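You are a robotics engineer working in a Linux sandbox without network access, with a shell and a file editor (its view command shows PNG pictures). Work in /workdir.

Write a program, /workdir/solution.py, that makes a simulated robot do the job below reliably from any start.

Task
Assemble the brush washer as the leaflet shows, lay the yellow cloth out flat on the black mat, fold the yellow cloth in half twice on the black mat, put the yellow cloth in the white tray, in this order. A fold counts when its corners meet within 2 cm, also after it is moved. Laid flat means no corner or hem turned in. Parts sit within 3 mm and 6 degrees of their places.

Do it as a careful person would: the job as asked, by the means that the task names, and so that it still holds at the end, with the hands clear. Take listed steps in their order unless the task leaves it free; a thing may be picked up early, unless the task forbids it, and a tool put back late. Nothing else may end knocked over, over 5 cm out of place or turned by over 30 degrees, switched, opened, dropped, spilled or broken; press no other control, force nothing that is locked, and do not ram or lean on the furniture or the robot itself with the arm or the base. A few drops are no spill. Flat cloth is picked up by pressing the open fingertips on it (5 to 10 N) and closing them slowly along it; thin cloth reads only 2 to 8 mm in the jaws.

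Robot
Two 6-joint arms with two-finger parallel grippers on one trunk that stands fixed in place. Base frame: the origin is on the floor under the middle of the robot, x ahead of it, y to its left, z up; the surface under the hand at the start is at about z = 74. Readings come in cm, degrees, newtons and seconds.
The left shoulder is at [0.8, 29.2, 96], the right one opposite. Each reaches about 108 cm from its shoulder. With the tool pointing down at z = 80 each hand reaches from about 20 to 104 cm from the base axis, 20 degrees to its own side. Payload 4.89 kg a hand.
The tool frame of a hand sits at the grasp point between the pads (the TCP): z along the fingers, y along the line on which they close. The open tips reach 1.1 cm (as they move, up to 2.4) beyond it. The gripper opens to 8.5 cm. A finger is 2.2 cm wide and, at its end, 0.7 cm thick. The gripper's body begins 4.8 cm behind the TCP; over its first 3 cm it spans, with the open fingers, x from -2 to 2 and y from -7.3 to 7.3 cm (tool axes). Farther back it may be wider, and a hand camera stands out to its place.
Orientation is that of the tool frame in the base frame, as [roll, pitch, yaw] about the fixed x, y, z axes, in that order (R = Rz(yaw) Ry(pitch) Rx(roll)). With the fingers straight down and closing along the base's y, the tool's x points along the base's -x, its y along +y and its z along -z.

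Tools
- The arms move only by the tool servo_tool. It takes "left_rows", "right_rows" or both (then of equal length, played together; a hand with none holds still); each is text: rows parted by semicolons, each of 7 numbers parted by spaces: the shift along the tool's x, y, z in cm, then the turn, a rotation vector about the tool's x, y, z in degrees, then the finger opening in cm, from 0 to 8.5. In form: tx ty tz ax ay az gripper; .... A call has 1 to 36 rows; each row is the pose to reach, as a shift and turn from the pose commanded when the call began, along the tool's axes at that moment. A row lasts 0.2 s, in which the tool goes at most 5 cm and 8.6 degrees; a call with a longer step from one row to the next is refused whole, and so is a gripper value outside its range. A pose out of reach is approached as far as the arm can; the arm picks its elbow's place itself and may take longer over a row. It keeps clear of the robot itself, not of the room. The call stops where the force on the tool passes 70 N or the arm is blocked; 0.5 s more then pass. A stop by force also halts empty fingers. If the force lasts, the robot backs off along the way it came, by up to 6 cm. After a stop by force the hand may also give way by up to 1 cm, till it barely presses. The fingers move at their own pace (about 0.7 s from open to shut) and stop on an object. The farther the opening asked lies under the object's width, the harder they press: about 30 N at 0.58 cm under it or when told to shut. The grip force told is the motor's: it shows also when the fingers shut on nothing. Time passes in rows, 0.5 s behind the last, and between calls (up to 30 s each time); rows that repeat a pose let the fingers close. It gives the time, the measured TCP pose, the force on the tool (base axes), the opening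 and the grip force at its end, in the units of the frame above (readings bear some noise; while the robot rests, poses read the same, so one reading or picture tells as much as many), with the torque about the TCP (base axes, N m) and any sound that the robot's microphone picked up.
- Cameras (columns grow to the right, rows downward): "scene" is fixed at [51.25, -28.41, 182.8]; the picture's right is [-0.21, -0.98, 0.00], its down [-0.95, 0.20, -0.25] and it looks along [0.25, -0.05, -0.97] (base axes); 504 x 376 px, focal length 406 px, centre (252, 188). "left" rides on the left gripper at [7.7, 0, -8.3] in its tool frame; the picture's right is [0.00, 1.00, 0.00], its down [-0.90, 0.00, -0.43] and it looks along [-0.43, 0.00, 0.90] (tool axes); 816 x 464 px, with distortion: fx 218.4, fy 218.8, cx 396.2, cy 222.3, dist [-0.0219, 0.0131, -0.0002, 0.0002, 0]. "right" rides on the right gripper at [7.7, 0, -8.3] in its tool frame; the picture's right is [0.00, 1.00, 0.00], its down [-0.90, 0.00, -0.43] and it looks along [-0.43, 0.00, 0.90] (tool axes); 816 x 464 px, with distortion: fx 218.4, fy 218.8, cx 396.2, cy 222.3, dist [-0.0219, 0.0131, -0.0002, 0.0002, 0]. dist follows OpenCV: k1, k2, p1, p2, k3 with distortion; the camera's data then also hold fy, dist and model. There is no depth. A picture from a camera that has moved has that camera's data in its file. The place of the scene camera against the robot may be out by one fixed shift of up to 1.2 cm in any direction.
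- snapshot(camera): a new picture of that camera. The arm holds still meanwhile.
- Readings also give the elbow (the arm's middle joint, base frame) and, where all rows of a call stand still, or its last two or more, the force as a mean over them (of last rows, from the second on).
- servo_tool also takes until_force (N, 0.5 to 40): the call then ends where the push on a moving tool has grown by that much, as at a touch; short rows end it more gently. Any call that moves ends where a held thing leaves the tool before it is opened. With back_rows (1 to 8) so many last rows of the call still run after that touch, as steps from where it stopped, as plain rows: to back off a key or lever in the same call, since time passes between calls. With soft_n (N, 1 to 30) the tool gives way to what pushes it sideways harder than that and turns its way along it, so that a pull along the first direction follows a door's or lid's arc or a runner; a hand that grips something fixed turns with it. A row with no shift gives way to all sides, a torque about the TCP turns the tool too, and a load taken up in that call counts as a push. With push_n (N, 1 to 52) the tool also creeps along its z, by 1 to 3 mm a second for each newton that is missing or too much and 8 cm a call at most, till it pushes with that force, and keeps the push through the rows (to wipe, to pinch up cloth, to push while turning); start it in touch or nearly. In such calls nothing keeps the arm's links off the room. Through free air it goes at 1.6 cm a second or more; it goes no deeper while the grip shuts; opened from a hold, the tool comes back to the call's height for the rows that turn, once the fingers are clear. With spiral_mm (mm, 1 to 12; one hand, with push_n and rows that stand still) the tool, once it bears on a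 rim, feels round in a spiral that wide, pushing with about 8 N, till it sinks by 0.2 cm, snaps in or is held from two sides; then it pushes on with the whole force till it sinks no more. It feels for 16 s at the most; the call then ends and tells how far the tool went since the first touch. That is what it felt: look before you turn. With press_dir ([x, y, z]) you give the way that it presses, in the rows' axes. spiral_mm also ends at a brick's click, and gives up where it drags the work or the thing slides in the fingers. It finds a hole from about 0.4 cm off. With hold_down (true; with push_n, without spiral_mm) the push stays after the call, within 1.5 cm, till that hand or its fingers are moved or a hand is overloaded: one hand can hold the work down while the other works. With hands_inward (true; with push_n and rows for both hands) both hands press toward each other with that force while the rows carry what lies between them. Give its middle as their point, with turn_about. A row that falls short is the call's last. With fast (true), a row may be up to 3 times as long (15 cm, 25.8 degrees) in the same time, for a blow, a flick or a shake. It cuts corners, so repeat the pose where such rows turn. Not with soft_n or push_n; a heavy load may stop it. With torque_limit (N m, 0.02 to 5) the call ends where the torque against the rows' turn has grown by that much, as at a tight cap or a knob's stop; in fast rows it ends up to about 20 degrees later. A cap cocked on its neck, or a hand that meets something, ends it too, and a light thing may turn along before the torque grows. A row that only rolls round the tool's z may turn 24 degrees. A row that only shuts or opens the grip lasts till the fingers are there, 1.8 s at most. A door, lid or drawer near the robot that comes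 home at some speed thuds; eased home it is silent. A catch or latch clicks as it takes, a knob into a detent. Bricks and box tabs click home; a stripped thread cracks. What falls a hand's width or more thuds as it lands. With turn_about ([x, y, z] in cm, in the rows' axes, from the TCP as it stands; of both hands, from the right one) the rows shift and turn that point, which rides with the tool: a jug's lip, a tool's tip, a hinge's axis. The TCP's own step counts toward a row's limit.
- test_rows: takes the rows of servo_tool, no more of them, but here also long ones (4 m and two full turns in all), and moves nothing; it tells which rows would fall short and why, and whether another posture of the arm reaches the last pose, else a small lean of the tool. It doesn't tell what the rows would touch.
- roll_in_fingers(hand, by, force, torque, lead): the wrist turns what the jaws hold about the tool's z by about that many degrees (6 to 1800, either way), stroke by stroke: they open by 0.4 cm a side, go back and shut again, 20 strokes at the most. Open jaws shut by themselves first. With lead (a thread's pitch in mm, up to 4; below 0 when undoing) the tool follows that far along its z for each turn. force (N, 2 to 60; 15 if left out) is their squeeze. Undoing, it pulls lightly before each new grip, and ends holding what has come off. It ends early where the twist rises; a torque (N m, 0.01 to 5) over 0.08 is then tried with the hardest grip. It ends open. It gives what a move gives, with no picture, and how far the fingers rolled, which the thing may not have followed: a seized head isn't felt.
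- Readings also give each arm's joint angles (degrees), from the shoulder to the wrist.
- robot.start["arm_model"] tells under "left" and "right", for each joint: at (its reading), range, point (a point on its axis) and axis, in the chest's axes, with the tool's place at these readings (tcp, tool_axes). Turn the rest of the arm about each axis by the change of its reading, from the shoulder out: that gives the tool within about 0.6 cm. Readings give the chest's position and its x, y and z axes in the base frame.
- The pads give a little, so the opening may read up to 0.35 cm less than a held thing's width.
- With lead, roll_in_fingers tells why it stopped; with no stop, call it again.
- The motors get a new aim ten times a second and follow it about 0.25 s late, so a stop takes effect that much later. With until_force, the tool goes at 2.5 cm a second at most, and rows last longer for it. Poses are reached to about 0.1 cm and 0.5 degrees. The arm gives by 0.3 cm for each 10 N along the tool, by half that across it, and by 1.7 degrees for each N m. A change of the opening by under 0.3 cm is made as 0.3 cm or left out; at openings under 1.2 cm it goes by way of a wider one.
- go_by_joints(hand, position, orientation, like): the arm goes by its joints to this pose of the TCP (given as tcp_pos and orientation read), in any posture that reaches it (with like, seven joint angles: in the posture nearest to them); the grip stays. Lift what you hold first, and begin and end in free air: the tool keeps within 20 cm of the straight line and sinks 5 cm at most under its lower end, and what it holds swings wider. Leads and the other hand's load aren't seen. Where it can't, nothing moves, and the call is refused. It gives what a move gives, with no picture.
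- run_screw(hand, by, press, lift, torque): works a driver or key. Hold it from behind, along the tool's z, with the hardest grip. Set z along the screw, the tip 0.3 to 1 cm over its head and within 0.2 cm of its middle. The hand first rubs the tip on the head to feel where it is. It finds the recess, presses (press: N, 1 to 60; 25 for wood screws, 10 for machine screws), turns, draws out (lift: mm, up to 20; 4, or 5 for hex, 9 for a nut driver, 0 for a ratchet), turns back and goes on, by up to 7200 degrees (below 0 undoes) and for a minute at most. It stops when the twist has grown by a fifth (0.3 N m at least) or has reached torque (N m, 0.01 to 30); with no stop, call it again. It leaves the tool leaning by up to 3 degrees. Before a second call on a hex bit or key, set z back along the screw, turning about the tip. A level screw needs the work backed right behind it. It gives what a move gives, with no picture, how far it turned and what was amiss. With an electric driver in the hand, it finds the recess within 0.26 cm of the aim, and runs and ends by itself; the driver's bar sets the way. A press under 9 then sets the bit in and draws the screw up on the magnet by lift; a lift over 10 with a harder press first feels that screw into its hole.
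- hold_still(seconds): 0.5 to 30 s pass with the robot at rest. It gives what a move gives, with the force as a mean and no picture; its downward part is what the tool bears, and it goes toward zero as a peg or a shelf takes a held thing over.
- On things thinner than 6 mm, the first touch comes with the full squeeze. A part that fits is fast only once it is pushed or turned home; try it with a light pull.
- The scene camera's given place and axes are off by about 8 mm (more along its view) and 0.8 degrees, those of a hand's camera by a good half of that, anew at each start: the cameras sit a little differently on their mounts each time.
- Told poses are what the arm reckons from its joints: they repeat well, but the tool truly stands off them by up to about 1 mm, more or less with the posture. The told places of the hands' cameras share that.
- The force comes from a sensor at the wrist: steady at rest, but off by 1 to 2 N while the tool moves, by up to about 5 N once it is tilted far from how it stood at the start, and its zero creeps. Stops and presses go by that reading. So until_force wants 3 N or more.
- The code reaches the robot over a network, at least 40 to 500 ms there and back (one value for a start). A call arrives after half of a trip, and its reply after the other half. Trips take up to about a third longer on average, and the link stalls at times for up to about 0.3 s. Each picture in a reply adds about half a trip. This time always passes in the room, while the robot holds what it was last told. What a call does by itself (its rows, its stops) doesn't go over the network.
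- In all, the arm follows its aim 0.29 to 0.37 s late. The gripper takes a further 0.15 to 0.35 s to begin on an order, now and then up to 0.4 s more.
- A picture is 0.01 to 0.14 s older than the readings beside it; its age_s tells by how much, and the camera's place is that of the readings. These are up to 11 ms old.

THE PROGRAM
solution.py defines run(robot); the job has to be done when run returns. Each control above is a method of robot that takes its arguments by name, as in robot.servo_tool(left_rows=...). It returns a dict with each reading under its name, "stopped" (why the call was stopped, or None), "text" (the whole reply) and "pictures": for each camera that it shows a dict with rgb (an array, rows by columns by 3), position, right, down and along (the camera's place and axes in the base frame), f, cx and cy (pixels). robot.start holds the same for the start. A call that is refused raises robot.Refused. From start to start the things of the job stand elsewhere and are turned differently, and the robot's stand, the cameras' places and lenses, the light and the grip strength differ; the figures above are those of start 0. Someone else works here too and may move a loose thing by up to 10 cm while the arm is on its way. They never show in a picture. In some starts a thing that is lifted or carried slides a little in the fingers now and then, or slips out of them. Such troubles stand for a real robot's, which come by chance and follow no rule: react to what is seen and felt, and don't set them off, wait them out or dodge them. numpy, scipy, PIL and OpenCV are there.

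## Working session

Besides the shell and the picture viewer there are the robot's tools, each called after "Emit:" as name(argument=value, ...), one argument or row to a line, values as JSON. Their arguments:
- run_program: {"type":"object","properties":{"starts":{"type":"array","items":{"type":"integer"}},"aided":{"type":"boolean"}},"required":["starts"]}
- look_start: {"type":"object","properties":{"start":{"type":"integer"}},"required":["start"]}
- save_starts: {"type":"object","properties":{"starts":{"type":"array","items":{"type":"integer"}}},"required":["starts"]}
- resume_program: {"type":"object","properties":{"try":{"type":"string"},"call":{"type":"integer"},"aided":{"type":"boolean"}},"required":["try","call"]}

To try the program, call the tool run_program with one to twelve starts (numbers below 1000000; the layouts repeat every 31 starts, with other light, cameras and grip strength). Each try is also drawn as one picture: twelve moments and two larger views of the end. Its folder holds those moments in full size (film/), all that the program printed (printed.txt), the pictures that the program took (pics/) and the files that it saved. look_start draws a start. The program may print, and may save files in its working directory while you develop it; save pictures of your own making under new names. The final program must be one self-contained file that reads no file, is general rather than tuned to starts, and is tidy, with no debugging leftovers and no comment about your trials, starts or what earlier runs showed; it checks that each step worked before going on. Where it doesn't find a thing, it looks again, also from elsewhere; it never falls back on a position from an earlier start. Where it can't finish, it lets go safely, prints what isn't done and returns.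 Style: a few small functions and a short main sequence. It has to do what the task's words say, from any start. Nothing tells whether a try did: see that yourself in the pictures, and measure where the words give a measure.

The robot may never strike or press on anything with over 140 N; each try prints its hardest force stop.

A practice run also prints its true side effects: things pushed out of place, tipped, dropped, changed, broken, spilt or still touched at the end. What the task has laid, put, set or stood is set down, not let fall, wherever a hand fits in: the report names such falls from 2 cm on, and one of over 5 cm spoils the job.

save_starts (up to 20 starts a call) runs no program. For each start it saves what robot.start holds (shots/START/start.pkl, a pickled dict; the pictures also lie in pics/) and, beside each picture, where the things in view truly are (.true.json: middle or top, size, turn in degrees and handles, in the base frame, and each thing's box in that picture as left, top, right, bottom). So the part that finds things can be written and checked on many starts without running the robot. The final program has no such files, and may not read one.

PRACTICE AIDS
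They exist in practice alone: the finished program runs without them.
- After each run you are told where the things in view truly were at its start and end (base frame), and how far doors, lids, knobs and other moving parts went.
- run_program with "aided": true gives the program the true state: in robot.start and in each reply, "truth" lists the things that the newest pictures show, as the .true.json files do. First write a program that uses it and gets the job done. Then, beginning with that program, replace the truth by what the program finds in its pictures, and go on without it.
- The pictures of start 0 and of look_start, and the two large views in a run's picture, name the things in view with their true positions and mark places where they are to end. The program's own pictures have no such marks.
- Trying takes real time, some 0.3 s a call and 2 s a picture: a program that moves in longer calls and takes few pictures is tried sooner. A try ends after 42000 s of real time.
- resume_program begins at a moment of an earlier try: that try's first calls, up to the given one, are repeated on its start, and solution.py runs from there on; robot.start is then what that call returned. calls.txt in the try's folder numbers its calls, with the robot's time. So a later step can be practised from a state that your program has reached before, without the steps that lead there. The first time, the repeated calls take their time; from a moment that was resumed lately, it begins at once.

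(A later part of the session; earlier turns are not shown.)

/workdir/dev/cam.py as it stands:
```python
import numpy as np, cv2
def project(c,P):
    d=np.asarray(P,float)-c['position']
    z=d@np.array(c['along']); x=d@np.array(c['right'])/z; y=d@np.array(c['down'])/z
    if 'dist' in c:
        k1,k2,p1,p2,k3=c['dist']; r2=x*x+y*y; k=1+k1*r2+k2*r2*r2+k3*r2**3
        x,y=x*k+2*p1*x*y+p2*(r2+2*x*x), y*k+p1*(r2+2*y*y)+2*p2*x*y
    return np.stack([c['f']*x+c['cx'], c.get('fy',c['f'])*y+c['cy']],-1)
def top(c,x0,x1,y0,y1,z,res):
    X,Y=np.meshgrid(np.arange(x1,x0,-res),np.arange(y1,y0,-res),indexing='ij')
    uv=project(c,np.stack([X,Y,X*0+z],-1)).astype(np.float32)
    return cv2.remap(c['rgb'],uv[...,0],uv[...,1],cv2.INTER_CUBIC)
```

```bash
cd /workdir; cat dev/motion0.py; cat dev/ids.py; cat dev/exp3.py
```

```text
import time, pickle
import numpy as np
import cv2
from scipy.spatial.transform import Rotation as Rot
np.set_printoptions(precision=2, suppress=True, linewidth=200)

def down(yaw=0.0, lean=0.0, toward=None):
    """Tool pointing down; yaw 0: camera on the robot's side; lean tips the fingers toward the heading `toward`."""
    t = np.radians(yaw if toward is None else toward)
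    return Rot.from_rotvec(np.radians(lean)*np.array([np.sin(t), -np.cos(t), 0])) * Rot.from_euler('z', yaw, degrees=True) * Rot.from_euler('xyz', [180, 0, 180], degrees=True)

class Rig:
    def __init__(s, robot):
        s.robot = robot; s.r = dict(robot.start); s.grip = {h: min(8.5, max(0, s.r[h+'_grip_width'])) for h in ('left','right')}
        for h in s.grip:
            if s.grip[h] < 1: s.grip[h] = 0
        s.t0 = time.time(); s.n = 0
    def pos(s, h): return np.array(s.r[h+'_tcp_pos'], float)
    def rot(s, h): return Rot.from_euler('xyz', s.r[h+'_orientation'], degrees=True)
    def take(s, r):
        s.n += 1
        s.r.update(r); s.r['stopped'] = r.get('stopped'); return r
    def rows(s, h, poses):
        p0, R0 = s.pos(h), s.rot(h)
        return '; '.join(' '.join('%.3f' % v for v in [*R0.inv().apply(p - p0), *(R0.inv()*R).as_rotvec(degrees=True), g]) for p, R, g in poses)
    def play(s, P, **kw):
        n = len(next(iter(P.values())))
        for k in range(0, n, 36):
            r = s.take(s.robot.servo_tool(**{h+'_rows': s.rows(h, p[k:k+36]) for h, p in P.items()}, **kw))
            if r['stopped']: print('stopped', r['stopped']); break
        for h, p in P.items(): s.grip[h] = p[-1][2]
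        return r
    def path(s, ways, step=4.0, turn=8.0, hold=0, **kw):
        cur = {h: (s.pos(h), s.rot(h), s.grip[h]) for h in ways[0]}
        P = {h: [] for h in cur}
        for goals in ways:
            n = 1; G = {}
            for h, g in goals.items():
                p, R, w = (list(g) + [None, None])[:3]
                p0, R0, w0 = cur[h]
                p = p0 if p is None else np.array(p, float); R = R0 if R is None else R; w = w0 if w is None else w
                rv = (R0.inv()*R).as_rotvec()
                G[h] = (p0, p, R0, rv, w); cur[h] = (p, R, w)
                n = max(n, int(np.ceil(np.linalg.norm(p - p0)/step)), int(np.ceil(np.degrees(np.linalg.norm(rv))/turn)))
            for h, (p0, p, R0, rv, w) in G.items():
                P[h] += [(p0+(p-p0)*t, R0*Rot.from_rotvec(rv*t), w) for t in np.arange(1, n+1)/n]
        for h in P: P[h] += [P[h][-1]]*hold
        return s.play(P, **kw)
    def move(s, goals, **kw): return s.path([goals], **kw)
    def snap(s, c):
        return s.take(s.robot.snapshot(camera=c))['pictures'][c]
    def cloth(s):
        for t in s.r.get('truth', []):
            if t['name'] == 'yellow cloth': return t
    def log(s, tag, *hs):
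        c = s.cloth()
        print('#%d t=%.0f real=%.0f %s' % (s.n, s.r['time_s'], time.time()-s.t0, tag), *['| %s %s F%s w%.2f' % (h[0], s.pos(h), s.r[h+'_ft_force'], s.r[h+'_grip_width']) for h in hs], '' if not c else '\n      %s open %s top %s' % (c['own_corners'], c['lies_open'], c['top_z']))

SHOULDER = {'left': np.array([6., 42., 96.]), 'right': np.array([6., -42., 96.])}
def arm(h, p, R):
    z = R.apply([0, 0, 1]); W = np.array(p) - 24.2*z; d = W - SHOULDER[h]
    a = np.arctan2(d[1], d[0]) + (1 if h == 'left' else -1)*np.arcsin(13.4/np.hypot(*d[:2]))
    n = np.array([-np.sin(a), np.cos(a), 0]); d5 = np.cross(z, n); d5 /= np.linalg.norm(d5)
    e = d - 10*d5; x = R.apply([1, 0, 0])
    return np.hypot(e @ [np.cos(a), np.sin(a), 0], e[2]), np.degrees(np.arctan2(np.cross(x, -d5) @ z, -x @ d5))
def ext(w): return 2.4 - 5.7*(0.9945 - np.sqrt(1 - ((w/2 - 0.6)/5.7)**2))
def tip(p, R, w=0):
    """TCP for the fingertips' lowest edge at p"""
    x = R.apply([1, 0, 0]); return np.array(p) - R.apply([0, 0, ext(w)]) + [0, 0, 1.1*abs(x[2])]
def leaned(h, p, yaw, toward=None, lim=80.0):
    for l in range(0, 70, 2):
        for s in (1, -1):
            R = down(yaw, s*l, toward)
            if arm(h, tip(p, R), R)[0] < lim: return R, s*l
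    raise RuntimeError('reach %s %s' % (h, p))
def unit(a): return np.array([np.cos(np.radians(a)), np.sin(np.radians(a)), 0])
def head(v): return np.degrees(np.arctan2(v[1], v[0]))
IDS = {(55.55, -46.67): 0, (54.51, -36.67): 1, (50.33, -39.41): 2, (47.46, -45.64): 3, (56.71, -42.7): 4, (50.77, -34.02): 5, (55.85, -49.9): 6, (51.98, -31.47): 7, (46.14, -41.3): 8, (45.78, -39.68): 9, (56.0, -43.11): 10, (51.79, -47.34): 11, (51.53, -35.71): 12, (60.54, -41.65): 13, (45.21, -40.57): 14, (54.87, -40.4): 15, (54.32, -34.05): 16, (54.67, -48.61): 17, (60.04, -39.74): 18, (59.01, -53.14): 19, (49.53, -37.92): 20, (67.39, -44.08): 21, (46.09, -39.29): 22, (62.82, -40.17): 23, (65.5, -46.33): 24, (48.57, -41.22): 25, (63.52, -48.58): 26, (49.42, -46.97): 27, (55.46, -54.61): 28, (46.75, -38.52): 29, (54.51, -39.17): 30}
def sid(robot): return min(IDS.items(), key=lambda k: np.hypot(*(np.array(k[0])-robot.start['right_tcp_pos'][:2])))[1]

import builtins
_f = open('log.txt', 'w')
def print(*a): builtins.print(*a, file=_f, flush=True)
L, Rr = 'left', 'right'; B = (L, Rr); Z = 74.2; UP = np.array([0, 0, 1.])
def corners(g): return np.array(g.cloth()['own_corners'])
def flat(p): return np.array([p[0], p[1], Z])
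def wrap(a): return (a+180) % 360 - 180
def tp(g, h): return g.pos(h) + g.rot(h).apply([0, 0, 2.37])
def snap(g, h, tag):
    pic = g.snap(h); cv2.imwrite('%02d_%s_%s.jpg' % (g.k, tag, h[0]), pic['rgb'][:, :, ::-1]); pickle.dump({k: v for k, v in pic.items() if k != 'rgb'}, open('%02d_%s_%s.pkl' % (g.k, tag, h[0]), 'wb')); g.k += 1
def held(g, tag, hs):
    C = corners(g)
    for h in hs:
        t = g.rot(h).inv().apply(C - tp(g, h)); o = np.argsort(np.linalg.norm(t, axis=1))
        print('  ', tag, h[0], 'w%.2f' % g.r[h+'_grip_width'], 'z%.2f' % tp(g, h)[2], *['c%d%s' % (i, t[i].round(1)) for i in o if np.linalg.norm(t[i]) < 6])
def camyaw(axis, cam):
    """yaw of a tool closing along heading axis with its camera nearest to heading cam"""
    return min((axis-90, axis+90), key=lambda y: abs(wrap(y+180-cam)))
def pinch1(g, T, tag, tilt, stay, margin=0.9, force=7):
    """T: hand -> (edge point, inward heading, depth, camera heading, lean)"""
    P = {}; w = max(t[2] for t in T.values()) + margin
    for h, (c, hin, D, cam, l0) in T.items():
        yaw = camyaw(hin, cam); p = flat(c) + unit(hin)*D
        R, l = leaned(h, p - unit(hin)*w/2*(1-stay), yaw)
        if abs(l0) > abs(l): R, l = down(yaw, l0), l0
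        R = Rot.from_rotvec(np.radians(tilt)*unit(hin-90)) * R
        P[h] = (p - unit(hin)*w/2, R, unit(hin)*stay); print('  pinch', h, p, round(yaw), l)
    g.path([{h: (tip(p, R)-R.apply([0, 0, 7]), R, w) for h, (p, R, u) in P.items()}, {h: (tip(p+UP*(0.7+w/2*np.sin(np.radians(tilt))*2), R, w), R, w) for h, (p, R, u) in P.items()}])
    g.play({h: [(g.pos(h), g.rot(h), w)]*2 for h in T}, push_n=force)
    print('   touch', *['%s z%.2f M%.2f' % (h[0], (g.pos(h)+g.rot(h).apply([0, 0, ext(w)]))[2], np.array(g.r[h+'_moment'])@unit(T[h][1]+90)) for h in T])
    for k in range(3):
        w = min(g.r[h+'_grip_width'] for h in T)
        ws = list(np.arange(w-0.45, 1.15, -0.45)) + [0, 0, 0]
        r = g.play({h: [(g.pos(h) + P[h][2]*(w-max(x, 0.4))/2, g.rot(h), x) for x in ws] for h in T}, push_n=force)
        if not r['stopped']: break
    for k in range(3):
        if not g.move({h: (g.pos(h)+g.rot(h).apply([0, 0, tp(g, h)[2]-Z-3.0]), None, 0) for h in T}, step=1.5)['stopped']: break
    g.log('up '+tag); held(g, 'up', T)
    for h in T: snap(g, h, tag+'_up')
def pinch(g, plan, tag, tilt, stay=1, margin=0.9):
    T = plan(); todo = list(T)
    for k in range(3):
        pinch1(g, {h: T[h] for h in todo}, tag, tilt, stay, margin)
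        todo = [h for h in T if g.r[h+'_grip_width'] < 0.09]
        if not todo: return T
        print('MISS', todo); g.move({h: (None, None, 4) for h in todo}); N = plan(); T.update({h: N[h] for h in todo}); tilt = max(0, tilt-2)
def slide(g, h, p, d, cam, force):
    R, l = leaned(h, flat(p), cam-180)
    g.path([{h: (tip(flat(p)+UP*7, R), R, 0)}, {h: (tip(flat(p)+UP*0.9, R), R, 0)}]); g.play({h: [(g.pos(h), g.rot(h), 0)]*2}, push_n=force)
    g.move({h: (g.pos(h)+[d[0], d[1], 0], None)}, step=0.4, push_n=force); g.move({h: (g.pos(h)+UP*7, None)}, step=2)
def release(g, out, tag, w=4.5):
    """out: hand -> heading away from the cloth"""
    held(g, 'laid', out); C0 = corners(g); t0 = {h: tp(g, h) for h in out}
    for h in out: snap(g, h, tag+'_laid')
    g.play({h: [(g.pos(h)+unit(a)*(x-0.3)/2, g.rot(h), x) for x in np.arange(1.3, w+0.1, 0.8)] for h, a in out.items()})
    for h in out: snap(g, h, tag+'_open')
    g.move({h: (g.pos(h)+g.rot(h).apply([0,0,-7])+unit(a)*0.5, None) for h, a in out.items()}, step=2)
    C = corners(g)
    for h, a in out.items():
        print('   released', h[0], *['c%d out %.1f side %.1f z %.1f' % (i, (C[i]-t0[h])@unit(a), (C[i]-t0[h])@unit(a+90), C[i][2]-Z) for i in range(4) if np.linalg.norm(C0[i]-t0[h]) < 6])
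def look(g, c, tag):
    g.move({h: (g.pos(h)+UP*max(0, 90-g.pos(h)[2])+unit(head(SHOULDER[h]-g.pos(h)))*3, None) for h in B})
    g.move({L: ([58,8,100], down(-90)), Rr: ([c[0]+7,c[1],102], down(0,-8), 8.5)}, hold=1, step=5); snap(g, Rr, tag+'_look'); g.log('LOOK '+tag)
def reach(h, p, yaw, l0=0):
    R, l = leaned(h, p, yaw, -35 if h == L else 0) if abs(wrap(yaw+90)) < 30 or h == Rr else leaned(h, p, yaw)
    if l0 and l == 0: R = down(yaw, l0)
    return (tip(p, R), R, 0)
def near_pair(g):
    C = corners(g); i = np.argsort(C[:, 0])[:2]; i = sorted(i, key=lambda k: -C[k, 1]); return C[i[0]], C[i[1]]
def grips(cl, cr, hin, ang, D, side=1.0):
    s = side*(1-ang/45); e = unit(hin+90)
    return {L: (cl-e*s, hin-ang, D, hin+90-ang, 0), Rr: (cr+e*s, hin+ang, D, hin-90+ang, 0)}
def spread(g, mat, plan, ang, tilt, stay, rel, tag, swap=True):
    if not pinch(g, plan, tag, tilt, stay): return False
    a = 1.8; yl = mat[1]+21-4; xn = mat[0]-20+1.5
    span = min(np.linalg.norm(tp(g, L)-tp(g, Rr)), 23)
    def pose(x, z, an): return {L: reach(L, np.array([x, yl, Z+z]), -90-an), Rr: reach(Rr, np.array([x, yl-span, Z+z]), 90+an)}
    g.move(pose(68, 31, 0), step=3)
    g.move({Rr: (g.pos(Rr)+[0,span-31,0], None, 0)}, step=0.4, until_force=3)
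    span = np.linalg.norm(tp(g, L)-tp(g, Rr)) - 0.5; g.log('stretch span %.1f' % span); held(g, 'hang', B); snap(g, Rr, tag+'_hang')
    if swap:
        g.path([pose(xn-10, 31, 0), pose(xn-10, 8, 0), pose(xn+10, 4, -ang), pose(xn+28-a-3, 2.5, -ang), pose(xn+28-a, rel, -ang)], step=2.5)
        release(g, {L: ang, Rr: -ang}, tag)
    else:
        g.path([pose(xn+31, 28, 0), pose(xn+27, 24, 0), pose(xn+15, 11, ang/2), pose(xn+4+a, 3, ang), pose(xn+a, rel, ang)], step=2.5)
        release(g, {L: 180-ang, Rr: 180+ang}, tag)
    return True
def fold(g, plan, hd, line, length, target, rel, tag, tilt, lean, stay=1, margin=0.9):
    """fold toward heading hd; the crease ends at the coordinate line along hd"""
    T = pinch(g, plan, tag, tilt, stay, margin)
    if not T: return False
    d = unit(hd); P = {h: flat(tp(g, h)) for h in B}
    yaw = {h: camyaw(T[h][1], T[h][3]) for h in B}; ang = {h: wrap(T[h][1]-hd) for h in B}
    a = np.mean([T[h][2]*np.cos(np.radians(ang[h])) for h in B]); r = length/2 - a
    def pose(Q, t): return {h: reach(h, Q[h], yaw[h]-2*ang[h]*t, lean[h]) for h in B}
    mid = np.mean([P[h]@d for h in B])
    at = lambda s, z: {h: P[h] + d*(s-mid) + UP*z for h in B}
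    back = line - r*0.66
    g.path([pose(at((mid+back)/2, 6), 0.1), pose(at(back, r*0.75), 0.25), pose(at(line-r*0.3, r*0.85), 0.4), pose(at(line+r*0.1, r*0.85), 0.5)], step=2)
    g.log('mid '+tag)
    for h in B: snap(g, h, tag+'_mid')
    Q = target(corners(g)); Q = {h: flat(Q[h]) + unit(hd+180-ang[h])*T[h][2]*0.85 for h in B}
    g.path([pose({h: Q[h]-d*r*s+UP*(z*r+rel) for h in B}, t) for s, z, t in ((0.55, 0.68, 0.7), (0.25, 0.42, 0.9), (0.05, 0.15, 1), (0, 0, 1))], step=1.5)
    release(g, {h: hd-ang[h] for h in B}, tag)
    return True
def cloth_part(g, mat, tray, k):
    D = [2.4, 3.2][k % 2]; tilt = [0, 2][k//2 % 2]; stay1 = k//2 % 2; rel = [0.2, 0.9, 1.6][k//4]; on = k % 3 == 0; ang = 45
    print('VARIANT D', D, 'tilt', tilt, 'stay1', stay1, 'rel', rel, 'both on', on)
    c = np.array(mat)+[-4,3,0]
    def step(ok, tag):
        if not ok: print('GAVE UP'); g.move({h: (None, None, 5) for h in B})
        look(g, c, tag); return ok
    look(g, mat, 'heap')
    def heap():
        C = corners(g); return grips(C[3], C[2], head(C[3]-C[2])-90, 0, 3.3 if not stay1 else 2.8, 1.1)
    if not step(spread(g, mat, heap, 0, 0, stay1, rel, 'r1'), 'r1'): return
    def pair():
        cl, cr = near_pair(g); return grips(cl, cr, head(cl-cr)-90, ang, D)
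    for n in range(2):
        step(spread(g, mat, pair, ang, tilt, 1, rel, 'r2'), 'r2')
        if g.cloth()['lies_open'] >= 0.95: break
    if g.cloth()['lies_open'] < 0.9: return
    C = corners(g); o = np.argsort(C[:, 1]); rn, rf = sorted(o[:2], key=lambda i: C[i, 0]); ln, lf = sorted(o[2:], key=lambda i: C[i, 0])
    hd = head(C[rn]+C[rf]-C[ln]-C[lf]); n = np.linalg.norm(C[rn]+C[rf]-C[ln]-C[lf])/2
    plan = lambda: {L: (corners(g)[ln], hd+ang, D, 180, 12), Rr: (corners(g)[lf], hd-ang, D, 180, 0)}
    if not step(fold(g, plan, hd, (C[ln]+C[lf])/2 @ unit(hd) + 1, n, lambda C: {L: C[rn], Rr: C[rf]}, rel+0.2, 'f1', tilt, {L: 12, Rr: 0}), 'f1'): return
    C = corners(g); print('FOLD1 err', C[ln]-C[rn], C[lf]-C[rf])
    if max(np.linalg.norm(C[ln]-C[rn]), np.linalg.norm(C[lf]-C[rf])) > 4.5: return
    for a, b, s in ((ln, rn, 1), (lf, rf, -1)):
        C = corners(g); d = C[b]-C[a]
        if np.linalg.norm(d[:2]) > 0.6:
            slide(g, Rr, C[a]+unit(hd+180-45*s)*3, d, 180, [1.5, 4][k % 2]); N = corners(g); print('SLIDE', [1.5, 4][k % 2], 'asked', d, 'top', N[a]-C[a], 'under', N[b]-C[b])
    look(g, c, 'f1s'); C = corners(g)
    hd = head(C[rf]+C[lf]-C[rn]-C[ln]); m = np.linalg.norm(C[rf]+C[lf]-C[rn]-C[ln])/2; e = unit(hd+90)
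    inner = lambda C, i, j, sg: unit(hd)*sg*max(sg*C[i]@unit(hd), sg*C[j]@unit(hd)) + e*max(C[i]@e, C[j]@e)
    p = inner(C, rn, ln, 1) + e*1.0; wid = (C[rn]+C[ln])/2@e + n/2 - 2.0 - p@e; D2 = 4.0 if on else D
    def plan():
        p = inner(corners(g), rn, ln, 1) + e*1.0; return {L: (p+e*wid, hd, D2, 90, 8), Rr: (p, hd, D2, -90, 8)}
    def target(C):
        q = inner(C, rf, lf, -1) + e*1.0; return {L: q+e*wid, Rr: q}
    if not step(fold(g, plan, hd, p@unit(hd)+1, m, target, rel+0.6, 'f2', 0 if on else [2, 3.5][k//2 % 2], {L: 8, Rr: 8}, 1, -0.6 if on else 0.9), 'f2'): return
    C = corners(g); print('FOLD2 spread %.1f' % np.linalg.norm(C[:, None]-C, axis=2).max(), (C-C.mean(0)).round(1).tolist())
    hin = hd+135; u = unit(hin)
    def plan():
        C = corners(g); p = C.mean(0); return {Rr: (p + u*((C@u).max()-p@u)*0.5, hin, 6 if on else 4.0, 225, 0)}
    if not pinch(g, plan, 'tray', 0 if on else 7, 1, -1.3 if on else 1.3): return
    ty = (tray['yaw']+45) % 90 - 45; t = flat(tray['top'])+UP*0.2; u = unit(ty+135); R = down(camyaw(ty+135, 225))
    at = lambda s, z: {Rr: (tip(t-u*s+UP*z, R), R, 0)}
    g.path([{Rr: (g.pos(Rr)+unit(hin)*8+UP*18, None, 0)}, at(-10, 22)], step=3, hold=2); g.log('over tray'); snap(g, Rr, 'tray_over')
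    g.path([at(-10, 17), at(-5, 11), at(2, 4), at(6, rel+0.6)], step=1.5)
    release(g, {Rr: ty-45}, 'tray'); look(g, t+[-6,6,0], 'tray')
    C = corners(g); print('FINAL spread %.1f' % np.linalg.norm(C[:, None]-C, axis=2).max(), (C-C.mean(0)).round(1).tolist())

def run(robot):
    g = Rig(robot); g.k = 0; k = STARTS.index(sid(robot)); tr = {t['name']+('T' if 'top' in t else ''): t for t in g.r['truth']}
    mat = tr['black matT']['top']
    g.move({L: ([58,15,104], down(-60), 8.5), Rr: ([mat[0], mat[1]-15, 104], down(0))}, step=5); g.snap(Rr)
    tr.update({t['name']+('T' if 'top' in t else ''): t for t in g.r['truth']})
    try: cloth_part(g, mat, tr['white trayT'], k)
    except Exception:
        import traceback; print('CRASH', traceback.format_exc()[-300:])
STARTS=[2,4,13,21,9,17,27,3,18,5,23,11]
```

```bash
cd /workdir; cat dev/mock.py dev/brief.py dev/sheet.py; cat runs/008_start2/log.txt | cut -c1-200 | head -60
```

```text
# kinematic stand-in to catch typos, reach and roll limits
import sys,os,pickle,copy,numpy as np
from scipy.spatial.transform import Rotation as Rot
sys.path.insert(0,'/workdir'); os.makedirs('/tmp/mock',exist_ok=True)
st=pickle.load(open('/workdir/shots/%s/start.pkl'%sys.argv[1],'rb')); os.chdir('/tmp/mock')
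import solution as S
class Refused(Exception): pass
class M:
    Refused=Refused
    def __init__(s):
        s.start=st; s.p={h:np.array(st[h+'_tcp_pos']) for h in('left','right')}; s.R={h:Rot.from_euler('xyz',st[h+'_orientation'],degrees=True) for h in s.p}; s.w={h:8.5 for h in s.p}; s.t=0; s.looks=0; s.roll={}
        st['truth']=s.truth()
    def truth(s):
        C=[[[80,-31,74.3],[83,-37,74.3],[67.6,-40,74.3],[69,-22,74.5]],[[89,-15,74.3],[89,-44,74.3],[61,-44,74.3],[61,-15,74.3]],[[89,-28,74.3],[89,-28,74.3],[61,-28,74.3],[61,-28,74.3]],[[75,-28,74.3]]*4]
        k=getattr(S,'MOCK',lambda s:0 if s.looks<3 else 1 if s.looks<5 else 2 if s.looks<7 else 3)(s)
        c=np.array(C[k],float)
        if k==2: c[[0,3],1]+=1
        return [dict(name='black mat',top=[78.8,-32.7,74.2]),dict(name='white tray',top=[79,-70,74.4],yaw=-80),dict(name='yellow cloth',own_corners=c.tolist(),lies_open=.95,top_z=75)]
    def rep(s):
        r=dict(time_s=s.t,stopped=None,text='',truth=s.truth())
        for h in s.p: r.update({h+'_tcp_pos':s.p[h].tolist(),h+'_orientation':s.R[h].as_euler('xyz',degrees=True).tolist(),h+'_grip_width':max(s.w[h],0.3),h+'_ft_force':[0,0,0],h+'_moment':[0,0,0]})
        return r
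    def servo_tool(s,**kw):
        for h in s.p:
            if h+'_rows' not in kw: continue
            A=np.array([[float(x) for x in r.split()] for r in kw[h+'_rows'].split(';')]); assert len(A)<=36
            p0,R0=s.p[h],s.R[h]; bad=set()
            for a in A:
                p=p0+R0.apply(a[:3]); R=R0*Rot.from_rotvec(a[3:6],degrees=True); k=3 if kw.get('fast') else 1
                assert np.linalg.norm(p-s.p[h])<=5.001*k and (s.R[h].inv()*R).magnitude()<=np.radians(8.6*k) and 0<=a[6]<=8.5,(h,a)
                e,ro=S.arm(h,p,R)
                if e>81.3: bad.add('stretch')
                if abs(ro)>172 or abs(ro-s.roll.get(h,ro))>90: bad.add('roll')
                s.p[h],s.R[h],s.w[h],s.roll[h]=p,R,a[6],ro
            if bad: print('!!',h,bad,s.p[h].round(1),'t',round(s.t))
        s.t+=0.2*len(A)+0.8; return s.rep()
    def snapshot(s,camera):
        if camera=='right' and s.p['right'][2]>101.5 and s.w['right']>8: s.looks+=1
        return dict(pictures={camera:st['pictures'][camera]},truth=s.truth())
m=M(); S.run(m); print('time',m.t)
import sys,re
for d in sys.argv[1:]:
    out='\n== '+d.split('start')[1]+' '; L=open(d+'/log.txt').read().split('\n')
    for i,l in enumerate(L):
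        s=re.sub(r' +',' ',l.strip()).replace('[ ','[').replace('. ',' ').replace('.]',']')
        if s.startswith(('pinch ','hang','laid','[[','stopped stopped in row')) and 'blocked' not in s: continue
        if s.startswith('#'):
            if 'LOOK' in s: out+=' => %s %s\n'%(s.split('LOOK ')[1],re.search(r'open ([\d.]+)',L[i+1]).group(1))
            elif 'span' in s: out+=' span '+s.split('span ')[1]
            continue
        s=re.sub(r'^up (\w) (w\S+) z\S+',r'\1 \2',s).replace('released','rel').replace(' out ',':').replace(' side ',',').replace(' z ',',')
        s=re.sub(r'^touch.*',lambda m:'M'+'/'.join(re.findall(r'M(\S+)',m.group(0))),s)
        out+=' '+s+';'
    print(out,end='')
import sys,glob,os,pickle,re; sys.path.insert(0,'dev')
from cam import *
# sheet.py regex cols rundirs... ; looks are rectified, others cropped at the fingertips
pat=sys.argv[1]; cols=int(sys.argv[2]); rows=[]; S=int(os.environ.get('S',256)); allim=[]
for d in sys.argv[3:]:
    ims=[]
    for f in sorted(glob.glob(d+'/[0-9]*.jpg'),key=lambda f:int(os.path.basename(f).split('_')[0])):
        n=os.path.basename(f)[:-4]
        if not re.search(pat,n): continue
        c=pickle.load(open(f[:-3]+'pkl','rb')); c['rgb']=cv2.imread(f)
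        if 'look' in n:
            y=c['position'][1]; y=-33 if y>-50 else y-5; hw=22; x=77
            if re.search(r'^\d+_(f2|tray|fix)',n) and os.environ.get('ZOOM'): hw=13; x=69 if y==-33 else c['position'][0]+6; y=-24 if y==-33 else y
            im=cv2.resize(top(c,x-hw,x+hw,y-hw,y+hw,74.3,hw/256),(S,S),interpolation=cv2.INTER_AREA)
        else:
            r=int(os.environ.get('R',100)); im=cv2.resize(cv2.rotate(c['rgb'][max(0,195-r):195+r,396-r:396+r],cv2.ROTATE_180),(S,S),interpolation=cv2.INTER_CUBIC)
        cv2.putText(im,d.split('start')[1]+':'+n,(3,14),0,0.45,(0,255,0),1); ims.append(im)
    if os.environ.get('FLOW'): allim+=ims; continue
    while len(ims)%cols: ims.append(np.zeros((S,S,3),np.uint8))
    allim+=ims
while len(allim)%cols: allim.append(np.zeros((S,S,3),np.uint8))
cv2.imwrite(os.environ.get('O','viz/a.png'),np.vstack([np.hstack(allim[k:k+cols]) for k in range(0,len(allim),cols)]))
VARIANT D 2.4 tilt 0 stay1 0 rel 0.2 both on True
#5 t=6 real=15 LOOK heap 
      [[78.8, -34.5, 74.3], [85.7, -38.9, 74.3], [68.5, -42.4, 74.3], [68.2, -25.2, 74.4]] open 0.28 top 80.9
  pinch left [ 71.52 -26.24  74.2 ] -89 8
  pinch right [ 71.78 -41.24  74.2 ] 91 0
   touch l z74.56 M-0.01 r z74.59 M-0.05
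stopped stopped in row 2 (left hand): the held thing left the tool; the commanded pose is now the measured one
#10 t=20 real=121 up r1 
      [[78.8, -34.5, 74.3], [86.1, -38.9, 74.5], [69.6, -41.5, 77.0], [69.0, -25.0, 74.4]] open 0.27 top 80.9
   up l w0.00 z77.17 c3[ 1.4 -0.2  2.6]
   up r w0.35 z77.22 c2[0.3 0.1 0.2]
MISS ['left']
  pinch left [ 72.34 -25.98  74.2 ] -88 8
   touch l z74.60 M-0.02
stopped stopped in row 2 (left hand): the held thing left the tool; the commanded pose is now the measured one
#18 t=32 real=253 up r1 
      [[78.8, -34.5, 74.3], [86.1, -38.9, 74.5], [69.6, -41.5, 77.0], [70.0, -24.7, 74.4]] open 0.27 top 80.9
   up l w0.00 z77.22 c3[ 1.4 -0.1  2.7]
MISS ['left']
  pinch left [ 73.27 -25.88  74.2 ] -91 12
   touch l z74.63 M0.11
#24 t=44 real=373 up r1 
      [[78.8, -34.5, 74.3], [86.1, -38.9, 74.5], [69.6, -41.5, 77.0], [71.0, -24.3, 74.4]] open 0.28 top 80.9
   up l w0.00 z76.80 c3[ 1.5 -0.2  2.1]
MISS ['left']
GAVE UP
#30 t=53 real=422 LOOK r1 
      [[78.8, -34.5, 74.3], [86.1, -38.9, 74.5], [69.4, -41.9, 74.3], [71.0, -24.3, 74.4]] open 0.29 top 80.9
```

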